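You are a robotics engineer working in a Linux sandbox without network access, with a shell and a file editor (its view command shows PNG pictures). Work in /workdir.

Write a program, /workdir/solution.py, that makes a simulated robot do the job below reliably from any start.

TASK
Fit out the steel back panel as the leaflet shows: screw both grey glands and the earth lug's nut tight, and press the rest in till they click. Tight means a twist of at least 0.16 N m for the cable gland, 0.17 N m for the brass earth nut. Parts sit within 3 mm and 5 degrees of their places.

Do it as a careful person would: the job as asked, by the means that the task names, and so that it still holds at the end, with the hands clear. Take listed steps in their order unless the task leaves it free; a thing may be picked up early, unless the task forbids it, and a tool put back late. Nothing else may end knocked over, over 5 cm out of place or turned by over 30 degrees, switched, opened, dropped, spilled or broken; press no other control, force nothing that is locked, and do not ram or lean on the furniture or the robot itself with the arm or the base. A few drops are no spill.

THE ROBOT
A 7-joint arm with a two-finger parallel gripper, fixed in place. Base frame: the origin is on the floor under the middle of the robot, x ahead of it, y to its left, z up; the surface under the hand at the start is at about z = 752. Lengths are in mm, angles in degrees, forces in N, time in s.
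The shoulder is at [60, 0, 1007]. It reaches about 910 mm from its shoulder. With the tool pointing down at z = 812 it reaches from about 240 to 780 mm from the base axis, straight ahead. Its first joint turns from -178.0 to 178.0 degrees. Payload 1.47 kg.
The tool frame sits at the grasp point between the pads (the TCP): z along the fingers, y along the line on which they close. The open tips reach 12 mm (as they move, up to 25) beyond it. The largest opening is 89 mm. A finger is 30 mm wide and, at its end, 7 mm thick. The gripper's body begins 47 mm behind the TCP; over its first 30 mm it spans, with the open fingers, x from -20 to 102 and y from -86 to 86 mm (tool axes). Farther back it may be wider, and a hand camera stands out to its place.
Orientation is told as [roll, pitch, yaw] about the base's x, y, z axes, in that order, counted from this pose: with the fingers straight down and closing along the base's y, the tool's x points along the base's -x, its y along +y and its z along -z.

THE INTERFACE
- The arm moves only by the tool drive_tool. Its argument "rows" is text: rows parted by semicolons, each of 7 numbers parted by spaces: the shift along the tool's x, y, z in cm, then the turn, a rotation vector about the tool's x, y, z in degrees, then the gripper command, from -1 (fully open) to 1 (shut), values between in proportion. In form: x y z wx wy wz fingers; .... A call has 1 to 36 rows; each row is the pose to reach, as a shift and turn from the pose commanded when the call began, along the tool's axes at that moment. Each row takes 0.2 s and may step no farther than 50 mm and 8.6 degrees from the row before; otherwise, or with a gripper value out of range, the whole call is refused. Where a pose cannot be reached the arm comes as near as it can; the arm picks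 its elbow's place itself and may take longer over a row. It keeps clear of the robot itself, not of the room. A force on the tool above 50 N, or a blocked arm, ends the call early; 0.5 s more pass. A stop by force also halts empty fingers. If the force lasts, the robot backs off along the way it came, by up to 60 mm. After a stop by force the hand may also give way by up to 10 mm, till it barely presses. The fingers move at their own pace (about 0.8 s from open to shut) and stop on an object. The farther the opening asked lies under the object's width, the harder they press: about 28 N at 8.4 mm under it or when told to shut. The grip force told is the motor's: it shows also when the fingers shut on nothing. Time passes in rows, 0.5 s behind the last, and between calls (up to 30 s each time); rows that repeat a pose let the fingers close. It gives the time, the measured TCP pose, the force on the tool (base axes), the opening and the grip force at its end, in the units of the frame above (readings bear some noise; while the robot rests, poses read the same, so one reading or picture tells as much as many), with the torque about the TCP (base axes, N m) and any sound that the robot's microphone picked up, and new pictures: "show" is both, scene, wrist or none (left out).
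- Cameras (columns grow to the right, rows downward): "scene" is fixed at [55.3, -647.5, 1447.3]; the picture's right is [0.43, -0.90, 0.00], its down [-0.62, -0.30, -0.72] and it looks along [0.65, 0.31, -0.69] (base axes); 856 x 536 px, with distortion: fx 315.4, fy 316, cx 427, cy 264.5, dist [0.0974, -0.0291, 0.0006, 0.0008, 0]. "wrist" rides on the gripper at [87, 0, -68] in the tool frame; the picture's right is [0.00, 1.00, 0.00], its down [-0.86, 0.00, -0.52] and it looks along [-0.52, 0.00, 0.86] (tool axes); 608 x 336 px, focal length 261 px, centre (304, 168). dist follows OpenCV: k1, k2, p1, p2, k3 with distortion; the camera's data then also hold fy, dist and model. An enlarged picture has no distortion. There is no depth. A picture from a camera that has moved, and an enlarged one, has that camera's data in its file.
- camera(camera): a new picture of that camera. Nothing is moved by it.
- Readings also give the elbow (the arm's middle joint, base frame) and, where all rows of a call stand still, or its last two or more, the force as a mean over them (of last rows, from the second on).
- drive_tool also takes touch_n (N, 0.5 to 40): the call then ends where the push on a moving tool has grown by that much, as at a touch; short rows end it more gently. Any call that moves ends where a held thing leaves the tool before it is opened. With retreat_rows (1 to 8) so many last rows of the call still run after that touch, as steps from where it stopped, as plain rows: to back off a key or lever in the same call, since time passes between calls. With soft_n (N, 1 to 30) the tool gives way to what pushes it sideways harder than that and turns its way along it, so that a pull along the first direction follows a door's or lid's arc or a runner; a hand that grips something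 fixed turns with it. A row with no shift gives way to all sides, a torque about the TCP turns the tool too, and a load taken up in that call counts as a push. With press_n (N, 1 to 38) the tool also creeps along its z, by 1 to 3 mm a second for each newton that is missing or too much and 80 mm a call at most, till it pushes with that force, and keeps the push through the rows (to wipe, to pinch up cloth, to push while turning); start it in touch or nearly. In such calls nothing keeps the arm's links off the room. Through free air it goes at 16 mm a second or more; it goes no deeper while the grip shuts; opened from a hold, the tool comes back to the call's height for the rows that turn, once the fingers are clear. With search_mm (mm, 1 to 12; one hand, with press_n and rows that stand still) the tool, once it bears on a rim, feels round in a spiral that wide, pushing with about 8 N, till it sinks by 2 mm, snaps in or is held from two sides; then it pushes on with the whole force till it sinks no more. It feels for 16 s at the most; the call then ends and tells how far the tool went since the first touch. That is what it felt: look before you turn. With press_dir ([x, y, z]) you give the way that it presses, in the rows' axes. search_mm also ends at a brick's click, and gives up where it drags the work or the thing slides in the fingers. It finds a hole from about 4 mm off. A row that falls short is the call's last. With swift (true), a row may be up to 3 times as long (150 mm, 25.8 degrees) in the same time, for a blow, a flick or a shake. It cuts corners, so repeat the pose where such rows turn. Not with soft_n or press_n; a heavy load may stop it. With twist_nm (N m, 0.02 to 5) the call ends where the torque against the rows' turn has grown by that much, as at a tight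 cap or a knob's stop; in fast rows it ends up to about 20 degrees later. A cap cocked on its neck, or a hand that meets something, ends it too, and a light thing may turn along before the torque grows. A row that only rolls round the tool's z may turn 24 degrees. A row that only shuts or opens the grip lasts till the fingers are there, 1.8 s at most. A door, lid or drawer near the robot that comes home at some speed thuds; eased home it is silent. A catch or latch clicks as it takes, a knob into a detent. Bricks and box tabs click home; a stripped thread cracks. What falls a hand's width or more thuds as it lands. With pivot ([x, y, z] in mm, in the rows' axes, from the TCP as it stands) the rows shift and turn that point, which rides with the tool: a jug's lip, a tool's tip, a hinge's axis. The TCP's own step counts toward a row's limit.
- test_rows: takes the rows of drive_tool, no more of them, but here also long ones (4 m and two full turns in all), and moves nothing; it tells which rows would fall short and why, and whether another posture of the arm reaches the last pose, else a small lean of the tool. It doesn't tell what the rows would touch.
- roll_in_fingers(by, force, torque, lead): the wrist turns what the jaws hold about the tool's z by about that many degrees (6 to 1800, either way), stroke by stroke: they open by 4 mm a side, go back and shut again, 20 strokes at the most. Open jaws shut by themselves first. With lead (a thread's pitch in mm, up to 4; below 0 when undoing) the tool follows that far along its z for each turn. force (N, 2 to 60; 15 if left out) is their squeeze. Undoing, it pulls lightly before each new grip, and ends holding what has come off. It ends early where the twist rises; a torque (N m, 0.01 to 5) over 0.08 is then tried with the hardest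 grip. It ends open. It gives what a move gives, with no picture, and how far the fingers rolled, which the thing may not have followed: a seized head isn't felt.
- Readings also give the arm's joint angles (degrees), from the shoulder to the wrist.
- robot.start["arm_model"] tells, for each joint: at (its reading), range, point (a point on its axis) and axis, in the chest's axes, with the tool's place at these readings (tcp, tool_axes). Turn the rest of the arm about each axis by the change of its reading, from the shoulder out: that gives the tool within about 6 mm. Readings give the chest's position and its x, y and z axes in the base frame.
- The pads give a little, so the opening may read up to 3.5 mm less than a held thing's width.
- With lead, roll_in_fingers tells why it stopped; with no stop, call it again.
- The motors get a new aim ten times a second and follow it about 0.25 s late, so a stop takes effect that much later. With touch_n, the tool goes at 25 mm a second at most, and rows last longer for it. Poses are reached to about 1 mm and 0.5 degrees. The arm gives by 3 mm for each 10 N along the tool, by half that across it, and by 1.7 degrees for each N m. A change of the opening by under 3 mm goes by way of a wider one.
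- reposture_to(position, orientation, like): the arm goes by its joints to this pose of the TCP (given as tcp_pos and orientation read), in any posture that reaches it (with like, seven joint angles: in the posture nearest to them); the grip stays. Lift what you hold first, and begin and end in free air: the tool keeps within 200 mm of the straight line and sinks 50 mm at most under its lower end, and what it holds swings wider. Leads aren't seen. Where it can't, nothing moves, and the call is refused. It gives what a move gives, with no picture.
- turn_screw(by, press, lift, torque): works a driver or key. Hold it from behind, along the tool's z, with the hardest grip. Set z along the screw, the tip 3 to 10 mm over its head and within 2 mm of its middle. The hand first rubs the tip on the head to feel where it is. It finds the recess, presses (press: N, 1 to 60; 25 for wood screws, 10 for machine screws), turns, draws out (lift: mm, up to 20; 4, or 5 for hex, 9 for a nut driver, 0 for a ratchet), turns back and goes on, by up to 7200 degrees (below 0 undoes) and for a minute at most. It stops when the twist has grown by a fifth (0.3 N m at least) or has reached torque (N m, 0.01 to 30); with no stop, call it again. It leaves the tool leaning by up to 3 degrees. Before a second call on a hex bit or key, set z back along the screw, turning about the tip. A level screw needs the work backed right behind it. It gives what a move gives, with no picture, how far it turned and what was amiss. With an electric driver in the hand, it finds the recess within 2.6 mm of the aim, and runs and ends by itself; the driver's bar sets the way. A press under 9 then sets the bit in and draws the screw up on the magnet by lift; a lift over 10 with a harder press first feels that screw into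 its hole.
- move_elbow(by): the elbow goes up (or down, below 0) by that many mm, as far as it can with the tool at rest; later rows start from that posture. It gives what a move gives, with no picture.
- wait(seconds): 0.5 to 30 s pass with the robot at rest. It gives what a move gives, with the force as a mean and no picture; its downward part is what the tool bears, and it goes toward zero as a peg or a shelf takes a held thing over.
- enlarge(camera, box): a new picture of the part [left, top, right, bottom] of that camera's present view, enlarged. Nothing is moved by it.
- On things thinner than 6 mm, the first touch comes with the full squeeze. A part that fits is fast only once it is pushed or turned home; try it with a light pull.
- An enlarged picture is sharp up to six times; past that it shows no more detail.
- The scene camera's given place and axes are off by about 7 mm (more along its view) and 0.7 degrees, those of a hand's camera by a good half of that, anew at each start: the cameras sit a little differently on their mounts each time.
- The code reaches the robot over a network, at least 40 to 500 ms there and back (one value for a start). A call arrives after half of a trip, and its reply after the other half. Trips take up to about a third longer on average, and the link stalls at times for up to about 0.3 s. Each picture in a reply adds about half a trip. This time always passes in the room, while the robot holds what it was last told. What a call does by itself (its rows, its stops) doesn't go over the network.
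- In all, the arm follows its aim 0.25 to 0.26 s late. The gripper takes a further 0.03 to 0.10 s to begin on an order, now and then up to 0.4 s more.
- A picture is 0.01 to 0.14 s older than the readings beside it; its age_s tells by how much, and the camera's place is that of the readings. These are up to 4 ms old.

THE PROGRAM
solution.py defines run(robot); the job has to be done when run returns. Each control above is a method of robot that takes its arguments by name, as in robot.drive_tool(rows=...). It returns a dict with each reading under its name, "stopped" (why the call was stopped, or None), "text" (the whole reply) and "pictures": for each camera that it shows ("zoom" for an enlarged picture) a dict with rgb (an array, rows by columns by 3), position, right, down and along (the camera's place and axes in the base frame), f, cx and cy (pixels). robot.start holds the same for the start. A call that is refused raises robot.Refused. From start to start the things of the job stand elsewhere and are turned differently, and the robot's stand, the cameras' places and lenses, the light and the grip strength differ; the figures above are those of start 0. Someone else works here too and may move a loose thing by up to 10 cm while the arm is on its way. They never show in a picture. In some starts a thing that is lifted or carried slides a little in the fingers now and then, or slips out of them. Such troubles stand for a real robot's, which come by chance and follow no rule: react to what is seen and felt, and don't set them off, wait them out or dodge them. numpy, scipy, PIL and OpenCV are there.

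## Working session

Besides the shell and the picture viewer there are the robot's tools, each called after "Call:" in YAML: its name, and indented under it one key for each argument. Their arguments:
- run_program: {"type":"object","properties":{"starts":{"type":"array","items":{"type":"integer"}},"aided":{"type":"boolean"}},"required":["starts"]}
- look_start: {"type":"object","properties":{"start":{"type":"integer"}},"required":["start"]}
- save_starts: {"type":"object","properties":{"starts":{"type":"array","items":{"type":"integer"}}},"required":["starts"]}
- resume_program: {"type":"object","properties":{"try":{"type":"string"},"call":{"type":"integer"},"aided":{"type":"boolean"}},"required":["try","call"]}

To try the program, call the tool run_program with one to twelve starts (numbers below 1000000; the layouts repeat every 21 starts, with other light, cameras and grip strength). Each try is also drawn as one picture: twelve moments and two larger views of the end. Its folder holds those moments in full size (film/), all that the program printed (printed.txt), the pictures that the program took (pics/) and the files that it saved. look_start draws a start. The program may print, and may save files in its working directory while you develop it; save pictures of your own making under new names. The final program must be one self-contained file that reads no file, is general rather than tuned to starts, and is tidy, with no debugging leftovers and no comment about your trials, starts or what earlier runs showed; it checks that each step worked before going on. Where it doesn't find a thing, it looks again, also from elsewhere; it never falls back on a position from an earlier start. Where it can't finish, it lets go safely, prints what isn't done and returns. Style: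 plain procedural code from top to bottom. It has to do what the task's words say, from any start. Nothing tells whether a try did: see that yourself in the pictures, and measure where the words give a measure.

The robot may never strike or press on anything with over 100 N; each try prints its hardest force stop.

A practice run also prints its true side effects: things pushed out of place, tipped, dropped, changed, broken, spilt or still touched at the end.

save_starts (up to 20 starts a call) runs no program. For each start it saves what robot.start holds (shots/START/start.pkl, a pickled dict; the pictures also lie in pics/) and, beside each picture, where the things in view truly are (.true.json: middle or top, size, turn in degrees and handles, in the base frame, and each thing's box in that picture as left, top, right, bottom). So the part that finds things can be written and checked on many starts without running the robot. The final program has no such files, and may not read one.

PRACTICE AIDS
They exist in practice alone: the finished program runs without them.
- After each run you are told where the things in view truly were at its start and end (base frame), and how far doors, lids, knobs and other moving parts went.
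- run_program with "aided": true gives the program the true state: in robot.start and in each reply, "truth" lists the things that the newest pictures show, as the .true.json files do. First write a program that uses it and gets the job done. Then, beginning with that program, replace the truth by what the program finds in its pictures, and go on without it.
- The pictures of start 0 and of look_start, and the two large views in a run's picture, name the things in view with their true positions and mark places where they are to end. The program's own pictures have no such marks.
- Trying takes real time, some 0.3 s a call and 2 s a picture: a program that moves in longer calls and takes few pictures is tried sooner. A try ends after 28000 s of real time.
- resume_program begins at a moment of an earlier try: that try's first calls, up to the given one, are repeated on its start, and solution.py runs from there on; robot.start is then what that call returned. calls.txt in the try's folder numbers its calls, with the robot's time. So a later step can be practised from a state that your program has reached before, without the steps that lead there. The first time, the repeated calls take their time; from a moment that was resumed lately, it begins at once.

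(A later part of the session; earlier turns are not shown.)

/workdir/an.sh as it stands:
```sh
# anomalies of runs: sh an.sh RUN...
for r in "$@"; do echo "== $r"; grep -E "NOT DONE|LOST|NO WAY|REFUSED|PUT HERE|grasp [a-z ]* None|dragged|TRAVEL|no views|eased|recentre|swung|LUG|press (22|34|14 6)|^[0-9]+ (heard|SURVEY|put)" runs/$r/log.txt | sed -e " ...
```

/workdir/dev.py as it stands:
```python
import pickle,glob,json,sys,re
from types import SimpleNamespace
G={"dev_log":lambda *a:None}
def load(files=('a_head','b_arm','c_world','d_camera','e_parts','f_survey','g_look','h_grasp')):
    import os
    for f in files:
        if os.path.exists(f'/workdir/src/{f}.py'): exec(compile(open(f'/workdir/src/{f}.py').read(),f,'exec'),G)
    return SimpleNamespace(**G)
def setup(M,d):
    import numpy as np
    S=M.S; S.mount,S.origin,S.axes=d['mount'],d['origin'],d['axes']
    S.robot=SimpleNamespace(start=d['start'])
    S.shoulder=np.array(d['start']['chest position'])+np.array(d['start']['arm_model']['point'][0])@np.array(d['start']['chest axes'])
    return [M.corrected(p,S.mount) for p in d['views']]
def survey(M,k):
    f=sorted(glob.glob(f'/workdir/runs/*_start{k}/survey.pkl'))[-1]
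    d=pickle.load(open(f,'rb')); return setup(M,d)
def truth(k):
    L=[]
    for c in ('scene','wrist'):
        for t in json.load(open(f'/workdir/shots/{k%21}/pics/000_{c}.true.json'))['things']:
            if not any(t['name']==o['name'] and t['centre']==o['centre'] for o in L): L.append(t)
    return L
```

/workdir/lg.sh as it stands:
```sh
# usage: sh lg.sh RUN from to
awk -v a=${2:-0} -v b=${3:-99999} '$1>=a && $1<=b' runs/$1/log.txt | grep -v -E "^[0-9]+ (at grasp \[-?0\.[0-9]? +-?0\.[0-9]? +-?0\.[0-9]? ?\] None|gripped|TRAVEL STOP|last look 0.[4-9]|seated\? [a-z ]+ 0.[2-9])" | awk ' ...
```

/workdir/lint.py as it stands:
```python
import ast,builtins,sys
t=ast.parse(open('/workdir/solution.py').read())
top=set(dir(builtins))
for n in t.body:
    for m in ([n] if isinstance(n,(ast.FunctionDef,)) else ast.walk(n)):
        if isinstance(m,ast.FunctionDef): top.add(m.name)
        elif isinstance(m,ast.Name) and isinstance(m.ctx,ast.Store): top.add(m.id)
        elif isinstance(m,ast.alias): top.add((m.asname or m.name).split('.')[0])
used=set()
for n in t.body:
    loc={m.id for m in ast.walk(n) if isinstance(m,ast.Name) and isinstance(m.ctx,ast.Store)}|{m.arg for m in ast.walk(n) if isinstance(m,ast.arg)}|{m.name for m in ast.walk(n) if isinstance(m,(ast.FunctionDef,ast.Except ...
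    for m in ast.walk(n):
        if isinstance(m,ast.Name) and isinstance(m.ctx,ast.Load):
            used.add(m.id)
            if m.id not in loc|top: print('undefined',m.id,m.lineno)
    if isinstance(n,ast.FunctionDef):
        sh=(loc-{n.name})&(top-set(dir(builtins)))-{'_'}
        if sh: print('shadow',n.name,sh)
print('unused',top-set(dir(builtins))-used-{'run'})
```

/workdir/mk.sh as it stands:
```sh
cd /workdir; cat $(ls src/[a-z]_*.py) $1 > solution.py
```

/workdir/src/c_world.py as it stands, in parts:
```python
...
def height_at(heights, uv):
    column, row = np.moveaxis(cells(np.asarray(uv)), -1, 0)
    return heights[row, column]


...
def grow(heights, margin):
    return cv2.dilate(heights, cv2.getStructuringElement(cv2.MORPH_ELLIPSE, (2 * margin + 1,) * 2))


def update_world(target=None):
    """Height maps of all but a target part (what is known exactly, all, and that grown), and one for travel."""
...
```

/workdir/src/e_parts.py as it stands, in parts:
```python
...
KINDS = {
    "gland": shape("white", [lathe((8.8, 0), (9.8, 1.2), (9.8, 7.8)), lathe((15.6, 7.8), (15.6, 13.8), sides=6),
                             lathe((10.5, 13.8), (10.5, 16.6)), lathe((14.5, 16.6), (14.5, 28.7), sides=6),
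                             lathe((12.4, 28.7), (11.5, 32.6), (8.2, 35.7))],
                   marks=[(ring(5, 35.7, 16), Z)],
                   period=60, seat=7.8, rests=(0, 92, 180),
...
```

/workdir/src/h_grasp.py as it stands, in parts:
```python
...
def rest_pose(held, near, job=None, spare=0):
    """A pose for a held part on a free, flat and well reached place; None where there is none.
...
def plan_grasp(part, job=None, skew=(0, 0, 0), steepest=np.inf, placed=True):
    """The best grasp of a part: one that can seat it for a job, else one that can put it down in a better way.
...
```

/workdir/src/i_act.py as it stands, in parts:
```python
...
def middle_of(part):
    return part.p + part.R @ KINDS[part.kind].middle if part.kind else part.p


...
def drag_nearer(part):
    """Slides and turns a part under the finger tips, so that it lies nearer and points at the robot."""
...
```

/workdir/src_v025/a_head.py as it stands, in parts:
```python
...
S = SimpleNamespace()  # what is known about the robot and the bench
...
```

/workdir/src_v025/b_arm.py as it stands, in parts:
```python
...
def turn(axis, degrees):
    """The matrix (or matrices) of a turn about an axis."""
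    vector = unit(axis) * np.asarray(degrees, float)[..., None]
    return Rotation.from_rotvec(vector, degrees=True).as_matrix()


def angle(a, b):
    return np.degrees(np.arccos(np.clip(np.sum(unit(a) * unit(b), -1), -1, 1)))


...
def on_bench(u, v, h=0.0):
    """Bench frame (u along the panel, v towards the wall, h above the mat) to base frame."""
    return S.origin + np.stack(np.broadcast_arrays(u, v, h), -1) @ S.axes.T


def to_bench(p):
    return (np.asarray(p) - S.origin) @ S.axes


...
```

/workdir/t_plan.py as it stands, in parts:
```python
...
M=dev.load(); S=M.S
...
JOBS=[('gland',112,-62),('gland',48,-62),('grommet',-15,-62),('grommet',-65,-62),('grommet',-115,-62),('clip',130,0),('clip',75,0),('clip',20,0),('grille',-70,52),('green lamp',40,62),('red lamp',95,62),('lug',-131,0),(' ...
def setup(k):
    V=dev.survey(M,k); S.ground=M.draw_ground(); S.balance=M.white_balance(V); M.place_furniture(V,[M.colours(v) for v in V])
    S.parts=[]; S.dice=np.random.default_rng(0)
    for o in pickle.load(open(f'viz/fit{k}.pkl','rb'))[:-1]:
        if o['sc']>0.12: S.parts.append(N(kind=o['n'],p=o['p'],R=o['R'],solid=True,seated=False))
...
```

```bash
cd /workdir && cat > t_sweep.py <<'EOF'
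import sys
A=sys.argv[1:]; sys.argv=sys.argv[:1]
from t_plan import *
rng=np.random.default_rng(int(A[0])); T0=time.time(); n=0; bad=0
for k in map(int,A[1:]):
    setup(k); loose=list(S.parts)
    for rep in range(14):
        j=[11,11,11,8,8,5,7,0,1,4,9,12,13,16][rep]; kind,u,v=JOBS[j]; K=M.KINDS[kind]
        job=N(kind=kind,p=M.on_bench(u,v,{'nut':31.2}.get(kind,30-K.seat)))
        S.parts=[N(kind=a,p=M.on_bench(b,c,30-M.KINDS[a].seat),R=S.axes,solid=True,seated=True) for a,b,c in JOBS[:j]]
        left=[a for a,_,_ in JOBS[j+1:]]
        for p in loose:
            if p.kind in left: left.remove(p.kind); S.parts.append(p)
        M.update_world()
        for _ in range(200):
            uv=np.array([rng.uniform(-560,560),rng.uniform(-200,260)])
            tilt=rng.choice([0,0,*K.rests]); R=M.turn(M.Z,rng.uniform(0,360))@M.turn(M.Y,tilt)
            if kind=='gland': R=R@M.turn(M.Z,30)
            pts=(K.points-K.middle)@R.T@S.axes; h=M.height_at(M.grow(S.heights,3),uv+pts[:,:2]); h0=M.height_at(S.heights,uv+pts[:,:2])
            if h.max()==h0.min() and h.max()<=30 and np.linalg.norm((M.on_bench(*uv)-S.shoulder)[:2])<800: break
        part=N(kind=kind,p=M.on_bench(*uv,h.max()-pts[:,2].min())-R@K.middle,R=R,solid=True,seated=False); S.parts.append(part)
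        s=f"{k} {kind} {uv.round()} t{tilt} r{np.linalg.norm((part.p-S.shoulder)[:2]):.0f}:"
        for it in range(6):
            M.update_world(part); g=M.plan_grasp(part,job)
            for sk in M.SKEWS: g=g or M.plan_grasp(part,None,sk)
            if g is None: s+=' NONE'; break
            if g.direct: s+=' direct'; break
            pose=M.rest_pose(g,part.p,job,1) or M.rest_pose(g,part.p,job,4)
            if pose is None: s+=' NOREST'; break
            part.p,part.R=pose; s+=f" ->{M.angle(g.up,M.Z):.0f}@{M.to_bench(part.p)[:2].round()}"
        n+=1
        if not s.endswith('direct') or it>1+(tilt>0)+(tilt>100): print(s,flush=True)
print(n,'cases',round(time.time()-T0))
EOF
(OMP_NUM_THREADS=1 timeout 560 python3 t_sweep.py 1 9 5 1 8 12 14 > /tmp/s1.txt 2>&1 & OMP_NUM_THREADS=1 timeout 560 python3 t_sweep.py 2 0 2 3 7 16 19 > /tmp/s2.txt 2>&1; wait); cat /tmp/s1.txt /tmp/s2.txt
```

```text
Traceback (most recent call last):
  File "/workdir/t_sweep.py", line 6, in <module>
    setup(k); loose=list(S.parts)
    ~~~~~^^^
  File "/workdir/t_plan.py", line 9, in setup
    for o in pickle.load(open(f'viz/fit{k}.pkl','rb'))[:-1]:
                         ~~~~^^^^^^^^^^^^^^^^^^^^^^^^
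FileNotFoundError: [Errno 2] No such file or directory: 'viz/fit9.pkl'
Traceback (most recent call last):
  File "/workdir/t_sweep.py", line 6, in <module>
    setup(k); loose=list(S.parts)
    ~~~~~^^^
  File "/workdir/t_plan.py", line 9, in setup
    for o in pickle.load(open(f'viz/fit{k}.pkl','rb'))[:-1]:
                         ~~~~^^^^^^^^^^^^^^^^^^^^^^^^
FileNotFoundError: [Errno 2] No such file or directory: 'viz/fit0.pkl'
```

```bash
cd /workdir && ls viz/fit*.pkl; ls runs/*/survey.pkl | tr '\n' ' '; python3 - <<'EOF'
s=open('t_plan.py').read()
s=s.replace("pickle.load(open(f'viz/fit{k}.pkl','rb'))[:-1]:","(pickle.load(open(f'viz/fit{k}.pkl','rb'))[:-1] if os.path.exists(f'viz/fit{k}.pkl') else []):")
open('t_plan.py','w').write(s)
EOF
(OMP_NUM_THREADS=1 timeout 540 python3 t_sweep.py 1 9 5 1 8 12 15 > /tmp/s1.txt 2>&1 & OMP_NUM_THREADS=1 timeout 540 python3 t_sweep.py 2 0 2 3 7 16 19 > /tmp/s2.txt 2>&1; wait); cat /tmp/s1.txt /tmp/s2.txt
```

```text
viz/fit11.pkl
viz/fit12.pkl
viz/fit13.pkl
viz/fit15.pkl
viz/fit16.pkl
viz/fit17.pkl
viz/fit19.pkl
runs/015_start0/survey.pkl runs/015_start8/survey.pkl runs/016_start0/survey.pkl runs/016_start1/survey.pkl runs/016_start2/survey.pkl runs/016_start3/survey.pkl runs/016_start4/survey.pkl runs/016_start5/survey.pkl runs/016_start6/survey.pkl runs/016_start7/survey.pkl runs/016_start8/survey.pkl runs/016_start9/survey.pkl runs/017_start10/survey.pkl runs/017_start11/survey.pkl runs/017_start12/survey.pkl runs/017_start13/survey.pkl runs/017_start14/survey.pkl runs/017_start15/survey.pkl runs/017_start16/survey.pkl runs/017_start17/survey.pkl runs/017_start18/survey.pkl runs/017_start19/survey.pkl 15 lug [303. 237.] t180 r795: NONE
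84 cases 329
0 lug [112. 135.] t180 r552: NONE
19 lug [20. 82.] t0 r601: NONE
84 cases 363
```

```bash
cd /workdir && sh mk.sh "devlog.py x_test.py" && python3 lint.py | grep -v "{'u'}"; awk 'length>120 && !/# DEV/' src/*.py
```

```text
unused {'_zoom', 'os'}
```

Call:
run_program:
  starts: [1,9,7,2,0,5,6,8]
  aided: true

```text
start 1: the program ran to its end; ended at 1041 s after 541 calls; force stops 0; side effects: none; picture: runs/027_start1/film.png
truly, at the start (base frame, mm): earth lug middle [709.0, 168.0, 767.0], turned -45.0 degrees; rubber buffer middle [157.0, 329.0, 750.0], turned 75.0 degrees; rubber buffer middle [136.0, 594.0, 750.0], turned 133.0 degrees; rubber buffer middle [377.0, 686.0, 750.0], turned -172.0 degrees; rubber buffer middle [190.0, 425.0, 758.0], turned 16.0 degrees; stepped grommet middle [494.0, 479.0, 752.0], turned 108.0 degrees; stepped grommet middle [431.0, 528.0, 752.0], turned 25.0 degrees; stepped grommet middle [225.0, 322.0, 752.0], turned 71.0 degrees; cable clip middle [818.0, 35.0, 751.0], turned 169.0 degrees; cable clip middle [782.0, 229.0, 751.0], turned 120.0 degrees; cable clip middle [605.0, -84.0, 751.0], turned 173.0 degrees; vent grille middle [265.0, 598.0, 757.0], turned -45.0 degrees; green signal lamp middle [545.0, -42.0, 754.0], turned -144.0 degrees; red signal lamp middle [677.0, -120.0, 754.0], turned -177.0 degrees; cable gland middle [481.0, 23.0, 758.0], turned 21.0 degrees; cable gland middle [354.0, 141.0, 758.0], turned -135.0 degrees
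truly, at the end (base frame, mm): earth lug middle [342.0, 400.0, 774.0], turned -45.0 degrees; rubber buffer middle [157.0, 329.0, 750.0], turned 75.0 degrees; rubber buffer middle [136.0, 594.0, 750.0], turned 133.0 degrees; rubber buffer middle [377.0, 686.0, 750.0], turned -172.0 degrees; rubber buffer middle [190.0, 425.0, 758.0], turned 16.0 degrees; stepped grommet middle [494.0, 479.0, 752.0], turned 108.0 degrees; stepped grommet middle [431.0, 528.0, 752.0], turned 25.0 degrees; stepped grommet middle [225.0, 322.0, 752.0], turned 71.0 degrees; cable clip middle [782.0, 229.0, 751.0], turned 120.0 degrees; cable clip middle [605.0, -84.0, 751.0], turned 173.0 degrees; vent grille middle [265.0, 598.0, 757.0], turned -45.0 degrees; green signal lamp middle [545.0, -42.0, 754.0], turned -144.0 degrees; red signal lamp middle [677.0, -120.0, 754.0], turned -177.0 degrees; cable gland middle [481.0, 23.0, 758.0], turned 21.0 degrees; cable gland middle [354.0, 141.0, 758.0], turned -135.0 degrees; brass earth nut middle [574.0, 120.0, 760.0], turned -48.0 degrees
The panel is fitted out.

start 9: the program ran to its end; ended at 474 s after 318 calls; force stops 0; side effects: none; picture: runs/027_start9/film.png
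truly, at the start (base frame, mm): earth lug middle [670.0, -83.0, 767.0], turned -90.0 degrees; rubber buffer middle [709.0, 427.0, 751.0], turned 17.0 degrees; rubber buffer middle [659.0, 526.0, 753.0], turned 139.0 degrees; rubber buffer middle [735.0, 264.0, 751.0], turned -59.0 degrees; rubber buffer middle [435.0, 350.0, 750.0], turned -74.0 degrees; stepped grommet middle [424.0, 570.0, 752.0], turned 9.0 degrees; stepped grommet middle [449.0, 642.0, 752.0], turned -171.0 degrees; stepped grommet middle [436.0, 248.0, 752.0], turned -94.0 degrees; cable clip middle [720.0, -32.0, 751.0], turned -175.0 degrees; cable clip middle [484.0, -21.0, 751.0], turned 0.0 degrees; cable clip middle [439.0, -53.0, 752.0], turned 130.0 degrees; vent grille middle [798.0, 445.0, 748.0], turned -133.0 degrees; green signal lamp middle [382.0, -124.0, 754.0], turned -72.0 degrees; red signal lamp middle [395.0, -189.0, 754.0], turned 26.0 degrees; cable gland middle [407.0, 142.0, 758.0], turned 23.0 degrees; cable gland middle [401.0, 75.0, 758.0], turned 142.0 degrees
truly, at the end (base frame, mm): earth lug middle [446.0, 174.0, 747.0], turned 80.0 degrees; rubber buffer middle [709.0, 427.0, 751.0], turned 17.0 degrees; rubber buffer middle [659.0, 526.0, 753.0], turned 139.0 degrees; rubber buffer middle [735.0, 264.0, 751.0], turned -59.0 degrees; rubber buffer middle [435.0, 350.0, 750.0], turned -74.0 degrees; stepped grommet middle [424.0, 570.0, 752.0], turned 9.0 degrees; stepped grommet middle [449.0, 642.0, 752.0], turned -171.0 degrees; stepped grommet middle [436.0, 248.0, 752.0], turned -94.0 degrees; cable clip middle [720.0, -32.0, 751.0], turned -175.0 degrees; cable clip middle [484.0, -21.0, 751.0], turned 0.0 degrees; cable clip middle [439.0, -53.0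, 752.0], turned 130.0 degrees; vent grille middle [798.0, 445.0, 748.0], turned -133.0 degrees; green signal lamp middle [382.0, -124.0, 754.0], turned -72.0 degrees; red signal lamp middle [395.0, -189.0, 754.0], turned 26.0 degrees; cable gland middle [432.0, -261.0, 758.0], turned -30.0 degrees; cable gland middle [401.0, 75.0, 758.0], turned 142.0 degrees
Not done: lug

start 7: the program ran to its end; ended at 455 s after 234 calls; force stops 0; side effects: none; picture: runs/027_start7/film.png
truly, at the start (base frame, mm): earth lug middle [571.0, -136.0, 767.0], turned -98.0 degrees; rubber buffer middle [296.0, 562.0, 750.0], turned -169.0 degrees; rubber buffer middle [661.0, 416.0, 750.0], turned 94.0 degrees; rubber buffer middle [383.0, 407.0, 758.0], turned 52.0 degrees; rubber buffer middle [379.0, 599.0, 750.0], turned -49.0 degrees; stepped grommet middle [298.0, 199.0, 752.0], turned -72.0 degrees; stepped grommet middle [309.0, 261.0, 752.0], turned 70.0 degrees; stepped grommet middle [574.0, 615.0, 752.0], turned -29.0 degrees; cable clip middle [626.0, 131.0, 751.0], turned 76.0 degrees; cable clip middle [444.0, -164.0, 760.0], turned 1.0 degrees; cable clip middle [297.0, -44.0, 751.0], turned 15.0 degrees; vent grille middle [301.0, 481.0, 748.0], turned -3.0 degrees; green signal lamp middle [521.0, -335.0, 754.0], turned 134.0 degrees; red signal lamp middle [332.0, 151.0, 754.0], turned 91.0 degrees; cable gland middle [310.0, -92.0, 758.0], turned 20.0 degrees; cable gland middle [327.0, 40.0, 758.0], turned -123.0 degrees
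truly, at the end (base frame, mm): earth lug middle [412.0, 34.0, 774.0], turned -111.0 degrees; rubber buffer middle [296.0, 562.0, 750.0], turned -169.0 degrees; rubber buffer middle [661.0, 416.0, 750.0], turned 94.0 degrees; rubber buffer middle [383.0, 407.0, 758.0], turned 52.0 degrees; rubber buffer middle [379.0, 599.0, 750.0], turned -49.0 degrees; stepped grommet middle [298.0, 199.0, 752.0], turned -72.0 degrees; stepped grommet middle [309.0, 261.0, 752.0], turned 70.0 degrees; stepped grommet middle [574.0, 615.0, 752.0], turned -29.0 degrees; cable clip middle [626.0, 131.0, 751.0], turned 76.0 degrees; cable clip middle [444.0, -164.0, 760.0], turned 1.0 degrees; cable clip middle [297.0, -44.0, 751.0], turned 15.0 degrees; vent grille middle [301.0, 481.0, 748.0], turned -3.0 degrees; green signal lamp middle [521.0, -335.0, 754.0], turned 134.0 degrees; red signal lamp middle [332.0, 151.0, 754.0], turned 91.0 degrees; cable gland middle [310.0, -92.0, 758.0], turned 20.0 degrees; cable gland middle [327.0, 40.0, 758.0], turned -123.0 degrees
Not done: lug

start 2: the program ran to its end; ended at 480 s after 352 calls; force stops 0; side effects: none; picture: runs/027_start2/film.png
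truly, at the start (base frame, mm): earth lug middle [620.0, -283.0, 767.0], turned -90.0 degrees; rubber buffer middle [334.0, 244.0, 750.0], turned 73.0 degrees; rubber buffer middle [413.0, 223.0, 757.0], turned 124.0 degrees; rubber buffer middle [704.0, 246.0, 750.0], turned 80.0 degrees; rubber buffer middle [600.0, 458.0, 750.0], turned 37.0 degrees; stepped grommet middle [352.0, 172.0, 752.0], turned 97.0 degrees; stepped grommet middle [696.0, 16.0, 752.0], turned -110.0 degrees; stepped grommet middle [370.0, 305.0, 752.0], turned 141.0 degrees; cable clip middle [379.0, -450.0, 751.0], turned 96.0 degrees; cable clip middle [360.0, -356.0, 751.0], turned 127.0 degrees; cable clip middle [367.0, -66.0, 751.0], turned 157.0 degrees; vent grille middle [610.0, 335.0, 757.0], turned -90.0 degrees; green signal lamp middle [656.0, -170.0, 754.0], turned -42.0 degrees; red signal lamp middle [703.0, -408.0, 754.0], turned -126.0 degrees; cable gland middle [717.0, -345.0, 758.0], turned 119.0 degrees; cable gland middle [347.0, -193.0, 758.0], turned 65.0 degrees
truly, at the end (base frame, mm): earth lug middle [524.0, 141.0, 774.0], turned -90.0 degrees; rubber buffer middle [334.0, 244.0, 750.0], turned 73.0 degrees; rubber buffer middle [413.0, 223.0, 757.0], turned 124.0 degrees; rubber buffer middle [704.0, 246.0, 750.0], turned 80.0 degrees; rubber buffer middle [600.0, 458.0, 750.0], turned 37.0 degrees; stepped grommet middle [352.0, 172.0, 752.0], turned 97.0 degrees; stepped grommet middle [696.0, 16.0, 752.0], turned -110.0 degrees; stepped grommet middle [370.0, 305.0, 752.0], turned 141.0 degrees; cable clip middle [379.0, -450.0, 751.0], turned 96.0 degrees; cable clip middle [360.0, -356.0, 751.0], turned 127.0 degrees; cable clip middle [367.0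, -66.0, 751.0], turned 157.0 degrees; vent grille middle [610.0, 335.0, 757.0], turned -90.0 degrees; green signal lamp middle [656.0, -170.0, 754.0], turned -42.0 degrees; red signal lamp middle [703.0, -408.0, 754.0], turned -126.0 degrees; cable gland middle [717.0, -345.0, 758.0], turned 119.0 degrees; cable gland middle [347.0, -193.0, 758.0], turned 65.0 degrees
The panel is fitted out.

start 0: the program ran to its end; ended at 695 s after 384 calls; force stops 0; side effects: none; picture: runs/027_start0/film.png
truly, at the start (base frame, mm): earth lug middle [570.0, -83.0, 767.0], turned -90.0 degrees; rubber buffer middle [574.0, 610.0, 750.0], turned -172.0 degrees; rubber buffer middle [295.0, 516.0, 750.0], turned -77.0 degrees; rubber buffer middle [656.0, 485.0, 750.0], turned 167.0 degrees; rubber buffer middle [298.0, 567.0, 750.0], turned 2.0 degrees; stepped grommet middle [614.0, 308.0, 755.0], turned -106.0 degrees; stepped grommet middle [456.0, 647.0, 752.0], turned 127.0 degrees; stepped grommet middle [472.0, 421.0, 764.0], turned -169.0 degrees; cable clip middle [315.0, 159.0, 751.0], turned 51.0 degrees; cable clip middle [316.0, -185.0, 751.0], turned 45.0 degrees; cable clip middle [613.0, -109.0, 751.0], turned -1.0 degrees; vent grille middle [298.0, 337.0, 748.0], turned -64.0 degrees; green signal lamp middle [301.0, -16.0, 754.0], turned -25.0 degrees; red signal lamp middle [611.0, 97.0, 754.0], turned -141.0 degrees; cable gland middle [617.0, -156.0, 758.0], turned -99.0 degrees; cable gland middle [769.0, -112.0, 758.0], turned -24.0 degrees
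truly, at the end (base frame, mm): earth lug middle [570.0, -83.0, 767.0], turned -90.0 degrees; rubber buffer middle [574.0, 610.0, 750.0], turned -172.0 degrees; rubber buffer middle [558.0, 32.0, 773.0], turned -89.0 degrees; rubber buffer middle [656.0, 485.0, 750.0], turned 167.0 degrees; rubber buffer middle [298.0, 567.0, 750.0], turned 2.0 degrees; stepped grommet middle [614.0, 308.0, 755.0], turned -106.0 degrees; stepped grommet middle [456.0, 647.0, 752.0], turned 127.0 degrees; stepped grommet middle [472.0, 421.0, 764.0], turned -169.0 degrees; cable clip middle [315.0, 159.0, 751.0], turned 51.0 degrees; cable clip middle [316.0, -185.0, 751.0], turned 45.0 degrees; cable clip middle [613.0, -109.0, 751.0], turned -1.0 degrees; vent grille middle [527.0, 270.0, 772.0], turned -90.0 degrees; green signal lamp middle [301.0, -16.0, 754.0], turned -25.0 degrees; red signal lamp middle [611.0, 97.0, 754.0], turned -141.0 degrees; cable gland middle [617.0, -156.0, 758.0], turned -99.0 degrees; cable gland middle [769.0, -112.0, 758.0], turned -24.0 degrees
The panel is fitted out.

start 5: the program ran to its end; ended at 813 s after 488 calls; force stops 0; side effects: none; picture: runs/027_start5/film.png
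truly, at the start (base frame, mm): earth lug middle [344.0, -462.0, 767.0], turned -135.0 degrees; rubber buffer middle [518.0, 27.0, 750.0], turned 136.0 degrees; rubber buffer middle [748.0, 218.0, 750.0], turned -63.0 degrees; rubber buffer middle [388.0, -59.0, 750.0], turned 26.0 degrees; rubber buffer middle [804.0, 63.0, 750.0], turned 58.0 degrees; stepped grommet middle [543.0, 129.0, 752.0], turned 52.0 degrees; stepped grommet middle [597.0, 172.0, 752.0], turned -112.0 degrees; stepped grommet middle [697.0, 196.0, 752.0], turned 158.0 degrees; cable clip middle [205.0, -231.0, 751.0], turned -3.0 degrees; cable clip middle [187.0, -522.0, 751.0], turned -98.0 degrees; cable clip middle [391.0, -522.0, 751.0], turned -124.0 degrees; vent grille middle [774.0, -18.0, 757.0], turned -135.0 degrees; green signal lamp middle [209.0, -600.0, 754.0], turned 35.0 degrees; red signal lamp middle [359.0, -566.0, 754.0], turned -54.0 degrees; cable gland middle [576.0, -316.0, 758.0], turned -134.0 degrees; cable gland middle [33.0, -389.0, 758.0], turned 26.0 degrees
truly, at the end (base frame, mm): earth lug middle [344.0, -462.0, 767.0], turned -135.0 degrees; rubber buffer middle [518.0, 26.0, 750.0], turned 135.0 degrees; rubber buffer middle [748.0, 218.0, 750.0], turned -63.0 degrees; rubber buffer middle [388.0, -59.0, 750.0], turned 26.0 degrees; stepped grommet middle [479.0, -105.0, 776.0], turned 18.0 degrees; stepped grommet middle [519.0, 16.0, 775.0], turned -175.0 degrees; stepped grommet middle [697.0, 196.0, 752.0], turned 158.0 degrees; cable clip middle [205.0, -231.0, 751.0], turned -3.0 degrees; cable clip middle [187.0, -522.0, 751.0], turned -98.0 degrees; cable clip middle [391.0, -522.0, 751.0], turned -124.0 degrees; vent grille middle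 [564.0, -182.0, 772.0], turned -135.0 degrees; green signal lamp middle [209.0, -600.0, 754.0], turned 35.0 degrees; red signal lamp middle [359.0, -566.0, 754.0], turned -54.0 degrees; cable gland middle [576.0, -316.0, 758.0], turned -134.0 degrees; cable gland middle [33.0, -389.0, 758.0], turned 26.0 degrees; brass earth nut middle [112.0, -481.0, 749.0], turned 169.0 degrees
The panel is fitted out.

start 6: the program ran to its end; ended at 745 s after 499 calls; force stops 0; side effects: none; picture: runs/027_start6/film.png
truly, at the start (base frame, mm): earth lug middle [570.0, -133.0, 767.0], turned -90.0 degrees; rubber buffer middle [503.0, 560.0, 751.0], turned 166.0 degrees; rubber buffer middle [385.0, 567.0, 750.0], turned 70.0 degrees; rubber buffer middle [297.0, 377.0, 750.0], turned 63.0 degrees; rubber buffer middle [610.0, 404.0, 751.0], turned 98.0 degrees; stepped grommet middle [287.0, 172.0, 752.0], turned -157.0 degrees; stepped grommet middle [329.0, 102.0, 752.0], turned 29.0 degrees; stepped grommet middle [617.0, 250.0, 752.0], turned -93.0 degrees; cable clip middle [297.0, -249.0, 751.0], turned 157.0 degrees; cable clip middle [639.0, -90.0, 751.0], turned -37.0 degrees; cable clip middle [680.0, -199.0, 751.0], turned -14.0 degrees; vent grille middle [738.0, 523.0, 748.0], turned 173.0 degrees; green signal lamp middle [554.0, -264.0, 754.0], turned 52.0 degrees; red signal lamp middle [629.0, 107.0, 754.0], turned 160.0 degrees; cable gland middle [733.0, -133.0, 758.0], turned 0.0 degrees; cable gland middle [330.0, -18.0, 758.0], turned -73.0 degrees
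truly, at the end (base frame, mm): earth lug middle [570.0, -133.0, 767.0], turned -90.0 degrees; rubber buffer middle [503.0, 560.0, 751.0], turned 166.0 degrees; rubber buffer middle [385.0, 567.0, 750.0], turned 70.0 degrees; rubber buffer middle [297.0, 377.0, 750.0], turned 63.0 degrees; rubber buffer middle [610.0, 404.0, 751.0], turned 98.0 degrees; stepped grommet middle [287.0, 172.0, 752.0], turned -157.0 degrees; stepped grommet middle [329.0, 102.0, 752.0], turned 29.0 degrees; stepped grommet middle [617.0, 250.0, 752.0], turned -93.0 degrees; cable clip middle [297.0, -249.0, 751.0], turned 157.0 degrees; cable clip middle [639.0, -90.0, 751.0], turned -37.0 degrees; cable clip middle [680.0, -199.0, 751.0], turned -14.0 degrees; vent grille middle [527.0, 220.0, 772.0], turned 90.0 degrees; green signal lamp middle [537.0, 110.0, 775.0], turned 54.0 degrees; red signal lamp middle [629.0, 107.0, 754.0], turned 160.0 degrees; cable gland middle [733.0, -133.0, 758.0], turned 0.0 degrees; cable gland middle [330.0, -18.0, 758.0], turned -73.0 degrees
The panel is fitted out.

start 8: the program ran to its end; ended at 1543 s after 855 calls; force stops 0; side effects: none; picture: runs/027_start8/film.png
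truly, at the start (base frame, mm): earth lug middle [344.0, -533.0, 767.0], turned -135.0 degrees; rubber buffer middle [465.0, -39.0, 750.0], turned 23.0 degrees; rubber buffer middle [626.0, 74.0, 751.0], turned -111.0 degrees; rubber buffer middle [517.0, 36.0, 750.0], turned 176.0 degrees; rubber buffer middle [725.0, 75.0, 750.0], turned -58.0 degrees; stepped grommet middle [552.0, 79.0, 752.0], turned 124.0 degrees; stepped grommet middle [875.0, 20.0, 752.0], turned -96.0 degrees; stepped grommet middle [786.0, -62.0, 757.0], turned -171.0 degrees; cable clip middle [274.0, -245.0, 751.0], turned -11.0 degrees; cable clip middle [57.0, -506.0, 751.0], turned 43.0 degrees; cable clip middle [139.0, -358.0, 751.0], turned 130.0 degrees; vent grille middle [723.0, -230.0, 751.0], turned -147.0 degrees; green signal lamp middle [294.0, -392.0, 759.0], turned -59.0 degrees; red signal lamp middle [327.0, -181.0, 754.0], turned -180.0 degrees; cable gland middle [275.0, -517.0, 766.0], turned 143.0 degrees; cable gland middle [438.0, -648.0, 758.0], turned -73.0 degrees
truly, at the end (base frame, mm): earth lug middle [344.0, -533.0, 767.0], turned -135.0 degrees; rubber buffer middle [465.0, -39.0, 750.0], turned 23.0 degrees; rubber buffer middle [517.0, 36.0, 750.0], turned 176.0 degrees; stepped grommet middle [552.0, 79.0, 752.0], turned 124.0 degrees; stepped grommet middle [875.0, 20.0, 752.0], turned -96.0 degrees; stepped grommet middle [786.0, -62.0, 757.0], turned -171.0 degrees; cable clip middle [274.0, -245.0, 751.0], turned -11.0 degrees; cable clip middle [57.0, -506.0, 751.0], turned 43.0 degrees; cable clip middle [139.0, -358.0, 751.0], turned 130.0 degrees; vent grille middle [564.0, -252.0, 772.0], turned 45.0 degrees; green signal lamp middle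 [294.0, -392.0, 759.0], turned -59.0 degrees; red signal lamp middle [327.0, -181.0, 754.0], turned -180.0 degrees; cable gland middle [400.0, -255.0, 780.0], turned 61.0 degrees; cable gland middle [354.0, -300.0, 780.0], turned -105.0 degrees; brass earth nut middle [235.0, -384.0, 765.0], turned 114.0 degrees; panel leaflet middle [710.0, -474.0, 873.0], turned -132.0 degrees
The panel is fitted out.
```

```bash
cd /workdir; for k in 9 7 8; do echo "=== $k"; sh lg.sh 027_start$k 0 99999 120 | sed -e 's/SURVEY.*/SURVEY/' | grep -v -E "cal |origin|which|furniture|REFUSED|at grasp|^[0-9]+ (hold 0.[3-9]|press|depth|roll|lowered|lug |LUG|put )"; done
```

```text
=== 9
89 SURVEY
109 inspect brass 1.00 -> lug 0.62 [283. 94.8 27.6] t1 3 e[-0.4 -0.1 0.2] t0
109 --- grasp lug direct True lean 0 tool 0 x 10 open 26 rest 0
142 DROP lug [100. -25. 90.] 50
182 SURVEY
215 inspect brass 1.00 -> lug -0.02 [270.9 108.9 29.2] t53 5 no truth
238 inspect green 0.94 -> green lamp 0.63 [ 323.8 -193.5 15. ] t0 3 e[-0.7 0. 0.6] t0
258 inspect brass 0.87 -> nut 0.61 [198.1 133.7 10.6] t61 3 no truth
277 inspect green 0.54 -> lug 0.58 [ 26.1 -129.4 7.5] t90 3 e[-0.7 -0.3 0.1] t90
296 inspect white 0.83 -> gland 0.69 [ 57.3 -167.9 18.3] t0 3 e[-0.1 0.6 -0.1] t0
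310 inspect blue 1.11 -> grommet 0.78 [ -48.6 -139.4 13. ] t0 3 e[-0.7 0.5 0.6] t0
310 --- grasp lug None
310 --- grasp gland direct False lean 0 tool 0 x -0 open 42 rest 0
349 --- grasp lug None
368 inspect green 0.58 -> lug 0.46 [ 26.5 -128.9 7. ] t95 3 e[-0.2 -0.6 -0.4] t90
368 --- grasp lug None
388 inspect green 0.46 -> lug 0.43 [ 26.4 -129. 7.2] t95 3 e[-0.2 -0.5 -0.2] t90
388 --- grasp lug None
406 inspect green 0.43 -> lug 0.44 [ 26.4 -128.9 7.2] t95 3 e[-0.2 -0.5 -0.2] t90
406 --- grasp lug None
425 inspect green 0.44 -> lug 0.43 [ 26.4 -129. 7.3] t94 3 e[-0.3 -0.5 -0.1] t90
425 --- grasp lug None
468 SURVEY
474 heard [] cpu 150
=== 7
117 SURVEY
139 inspect brass 1.00 -> lug 0.62 [285.6 96.4 27.8] t0 3 e[-0.4 -0.6 0.3] t0
139 --- grasp lug direct True lean 0 tool 0 x 10 open 26 rest 0
176 DROP lug [137. -27. 75.] 55
232 SURVEY
272 inspect brass 1.68 -> lug 0.26 [115.8 -63.2 34.3] t90 5 e[-0.8 -0.7 -0.2] t90
272 --- grasp lug None
321 inspect brass 0.26 -> lug 0.16 [116.1 -63.4 34.3] t97 5 e[-1. -1. -0.1] t90
321 --- grasp lug None
365 inspect brass 0.16 -> lug 0.26 [115.9 -63.1 34. ] t90 5 e[-0.7 -0.8 -0.4] t90
365 --- grasp lug None
403 inspect brass 0.26 -> lug 0.27 [115.8 -63.3 34. ] t91 5 e[-0.9 -0.6 -0.5] t90
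403 --- grasp lug None
442 inspect brass 0.27 -> lug 0.26 [115.8 -63.3 34.4] t91 5 e[-0.9 -0.7 -0.1] t90
442 --- grasp lug None
454 heard [] cpu 136
=== 8
98 SURVEY
122 inspect white 0.93 -> gland 0.72 [299.9 242.5 18.2] t0 3 e[-0.8 0.3 -0.1] t0
122 --- grasp gland direct False lean 15 tool 15 x -1 open 40 rest 0
175 inspect white 0.72 -> gland 0.61 [470.3 -42.7 18.3] t0 3 e[-0.1 0.9 -0.1] t0
175 --- grasp gland direct True lean 0 tool 0 x -0 open 42 rest 0
198 DROP gland [113. -62. 92.] 0
250 SURVEY
289 inspect white 1.91 -> gland 0.28 [112. -62.3 44.9] t0 5 e[ 0. 0.5 -0.5] t0
289 --- grasp gland direct True lean 0 tool 0 x -0 open 42 rest 0
314 last look 0.34 [-0.2 -0. 0. ]
344 searched [-0.6 -0. 4.3]
442 DONE gland []
453 inspect white 0.89 -> clip 0.83 [ 304.5 -174. 10.9] t0 3 e[-0. 1.1 -0.5] t0
469 inspect white 0.83 -> clip 0.79 [ 467.4 -127.4 10.9] t1 3 e[-0. 0.8 -0.5] t0
483 inspect white 0.82 -> clip 0.81 [ 129.5 -158.8 10.6] t1 3 e[-0.7 1.2 -0.8] t0
498 inspect white 0.80 -> gland 0.65 [321.3 35. 26.1] t0 3 e[ 0.1 0.6 -0.3] t0
498 --- grasp gland direct True lean 0 tool 0 x -0 open 42 rest 0
525 DROP gland [ 62. -58. 88.] 0
576 SURVEY
592 inspect white 1.92 -> gland 0.41 [ 63.9 -60.4 48.3] t1 3 e[-0.7 0.2 -0. ] t0
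592 --- grasp gland direct True lean 0 tool 0 x -0 open 42 rest 0
724 DONE gland []
740 inspect black 1.46 -> grille 0.70 [-197.9 149.2 10.9] t6 3 e[-0.5 0.7 -0.4] t7
740 --- grasp grille direct False lean 15 tool 16 x -7 open 65 rest 0
794 inspect black 0.70 -> grille 0.56 [501.2 -22.8 8.3] t0 3 e[-0.9 1. 0. ] t0
794 --- grasp grille direct True lean 0 tool 0 x 0 open 65 rest 0
819 DROP grille [186. -3. 93.] 0
863 SURVEY
893 inspect black 2.00 -> buffer 0.11 [176.6 -27.6 40.3] t27 5 e[-11.1 24.2 -3. ] t13
930 inspect black 1.78 -> buffer 0.06 [215.7 16.3 41.4] t5 5 no truth
963 inspect black 1.62 -> grille -0.07 [-272.5 152.2 16. ] t177 5 no truth
996 inspect black 1.33 -> grille 0.03 [-334.6 84.8 24.6] t2 5 e[-12.5 -25. 7.2] t18
1038 inspect black 1.25 -> grille 0.15 [196.4 -4. 52.1] t1 5 e[-8.3 -6.4 8.7] t13
1038 --- grasp grille direct True lean 0 tool 0 x 0 open 65 rest 0
1059 last look -0.01 [ 2.9 0.3 -0. ]
1082 inspect black 0.15 -> grille 0.27 [186.3 -4.1 53.8] t179 5 e[-1.2 0.8 10.5] t13
1082 --- grasp grille direct False lean 150 tool 30 x -2 open 65 rest 90
1098 last look -0.04 [-0.5 -0.5 -0.1]
1120 inspect black 0.27 -> grille 0.23 [186.4 -5.4 54.3] t178 5 e[-2.2 1.6 10.9] t13
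1120 --- grasp grille direct False lean 150 tool 30 x -2 open 65 rest 90
1136 last look 0.07 [-0.7 0.7 0.1]
1168 hold 0.13 [ 3.7 0.1 -0.5] -0.3 e[-8.8 5.5 5.3] t90
1199 inspect black 0.23 -> grille 0.04 [497.7 -15.2 8.6] t1 5 no truth
1252 SURVEY
1270 inspect black 1.43 -> grille 0.58 [494.7 41.3 8.4] t0 3 e[-0.8 1.4 0.1] t0
1270 --- grasp grille direct True lean 0 tool 0 x 0 open 65 rest 0
1280 last look 0.31 [-0.3 -0.4 -0.1]
1296 DROP grille [168. 41. 99.] 0
1343 SURVEY
1373 inspect black 0.30 -> buffer 0.01 [-330.9 75.8 19.9] t64 5 no truth
1421 SURVEY
1450 inspect black 2.00 -> grille 0.20 [158.6 40. 38.3] t1 5 e[ 5.5 -4.7 -0. ] t0
1450 --- grasp grille direct False lean 0 tool 0 x -35 open 65 rest 0
1483 hold 0.23 [0.6 0.2 0.3] -0.4 e[ 0. -8.2 -0.9] t0
1506 inspect black 0.20 -> grille 0.63 [494.2 -27.9 8.6] t1 3 e[-0.5 0.6 0.2] t0
1506 --- grasp grille direct True lean 0 tool 0 x 0 open 65 rest 0
1541 DONE grille ['snap']
1543 heard ['snap'] cpu 326
```

```bash
cd /workdir && cat > t_drag.py <<'EOF'
import sys
sys.argv=sys.argv[:1]
from t_plan import *
G=dev.G
def trial(k,kind,uv,R,h0=0):
    K=M.KINDS[kind]; pts=(K.points-K.middle)@R.T
    part=N(kind=kind,p=M.on_bench(*uv,h0-pts[:,2].min())-R@K.middle,R=R,solid=True,seated=False,width=20); S.parts=[part]
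    S.opening=89; S.held=None
    def sf(o): S.opening=o
    G['set_fingers']=sf; out=[]
    def gn(p,R,w,l): out.append((M.to_bench(p).round(),round(M.angle(R[:,2],-M.Z)))); return True
    G['go_near']=gn; G['creep_to']=lambda *a:False; G['shift']=lambda *a:0; G['follow']=lambda *a,**k:0; G['dev_text']=lambda:''
    S.aim=(np.zeros(3),np.eye(3)); S.R=np.eye(3); S.p=np.zeros(3); S.reply={'ft_force':0}
    M.update_world(part); g=M.plan_grasp(part,None); t=time.time()
    M.drag_nearer(part); print(k,kind,uv,'grasp',g is not None,out,M.to_bench(M.middle_of(part)).round(),round(time.time()-t,1))
for k in (9,1):
    setup(k); A=S.axes
    trial(k,'lug',(26,-129),A@M.turn(M.Z,170)@M.turn(M.X,90))
    trial(k,'lug',(26,125),A@M.turn(M.Z,0)@M.turn(M.X,90))
    trial(k,'lug',(-221,-53),A@M.turn(M.Z,90)@M.turn(M.X,90))
    trial(k,'lug',(221,-70),A@M.turn(M.Z,90))
    trial(k,'lug',(221,50),A@M.turn(M.Z,90)@M.turn(M.X,90))
    trial(k,'clip',(-100,-128),A@M.turn(M.X,90))
    trial(k,'clip',(221,-30),A@M.turn(M.Z,90))
    trial(k,'clip',(201,-30),A@M.turn(M.Z,90),8)
    trial(k,'buffer',(204,-30),A,8)
    trial(k,'nut',(203,-30),A@M.turn(M.X,90),8)
    trial(k,'green lamp',(100,130),A@M.turn(M.X,90))
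    trial(k,'grommet',(100,135),A@M.turn(M.X,180))
EOF
python3 t_drag.py
```

```text
Traceback (most recent call last):
  File "/workdir/t_drag.py", line 18, in <module>
    trial(k,'lug',(26,-129),A@M.turn(M.Z,170)@M.turn(M.X,90))
    ~~~~~^^^^^^^^^^^^^^^^^^^^^^^^^^^^^^^^^^^^^^^^^^^^^^^^^^^^
  File "/workdir/t_drag.py", line 15, in trial
    M.drag_nearer(part); print(k,kind,uv,'grasp',g is not None,out,M.to_bench(M.middle_of(part)).round(),round(time.time()-t,1))
    ^^^^^^^^^^^^^
AttributeError: 'types.SimpleNamespace' object has no attribute 'drag_nearer'
```

```bash
cd /workdir && sed -i "s/'g_look','h_grasp')/'g_look','h_grasp','i_act','j_job')/" dev.py && python3 t_drag.py
```

```text
9 lug (26, -129) grasp False [] [  26. -129.    7.] 0.7
9 lug (26, 125) grasp False [] [ 26. 125.   7.] 0.4
9 lug (-221, -53) grasp False [(array([-223.,  -51.,   44.]), 25)] [-221. -123.    7.] 0.2
9 lug (221, -70) grasp False [] [221. -70.   4.] 0.2
9 lug (221, 50) grasp False [] [221.  50.   7.] 0.5
9 clip (-100, -128) grasp True [(array([-103., -127.,   44.]), 25)] [ -50. -177.    8.] 0.2
9 clip (221, -30) grasp True [] [221. -30.  11.] 0.1
9 clip (201, -30) grasp True [(array([201., -32.,  58.]), 35)] [216. -67.  19.] 0.3
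9 buffer (204, -30) grasp True [(array([206., -27.,  57.]), 25)] [219. -67.  18.] 0.3
9 nut (203, -30) grasp False [(array([202., -27.,  60.]), 25)] [218. -67.  20.] 0.2
9 green lamp (100, 130) grasp True [(array([ 98., 133.,  51.]), 25)] [128. 158.  11.] 0.3
9 grommet (100, 135) grasp True [(array([ 98., 138.,  54.]), 25)] [114. 129.  12.] 0.2
1 lug (26, -129) grasp False [] [  26. -129.    7.] 0.4
1 lug (26, 125) grasp False [] [ 26. 125.   7.] 0.5
1 lug (-221, -53) grasp False [(array([-222.,  -50.,   44.]), 25)] [-221. -123.    7.] 0.1
1 lug (221, -70) grasp False [] [221. -70.   4.] 0.2
1 lug (221, 50) grasp False [] [221.  50.   7.] 0.4
1 clip (-100, -128) grasp True [] [-100. -128.    8.] 0.4
1 clip (221, -30) grasp True [] [221. -30.  11.] 0.1
1 clip (201, -30) grasp True [(array([201., -27.,  58.]), 25)] [216. -67.  19.] 0.2
1 buffer (204, -30) grasp True [(array([207., -28.,  57.]), 25)] [219. -67.  18.] 0.2
1 nut (203, -30) grasp False [(array([206., -28.,  60.]), 25)] [214. -41.  20.] 0.2
1 green lamp (100, 130) grasp True [(array([102., 132.,  51.]), 25)] [ 35. 157.  11.] 0.2
1 grommet (100, 135) grasp True [(array([102., 137.,  54.]), 25)] [ 86. 129.  12.] 0.3
```

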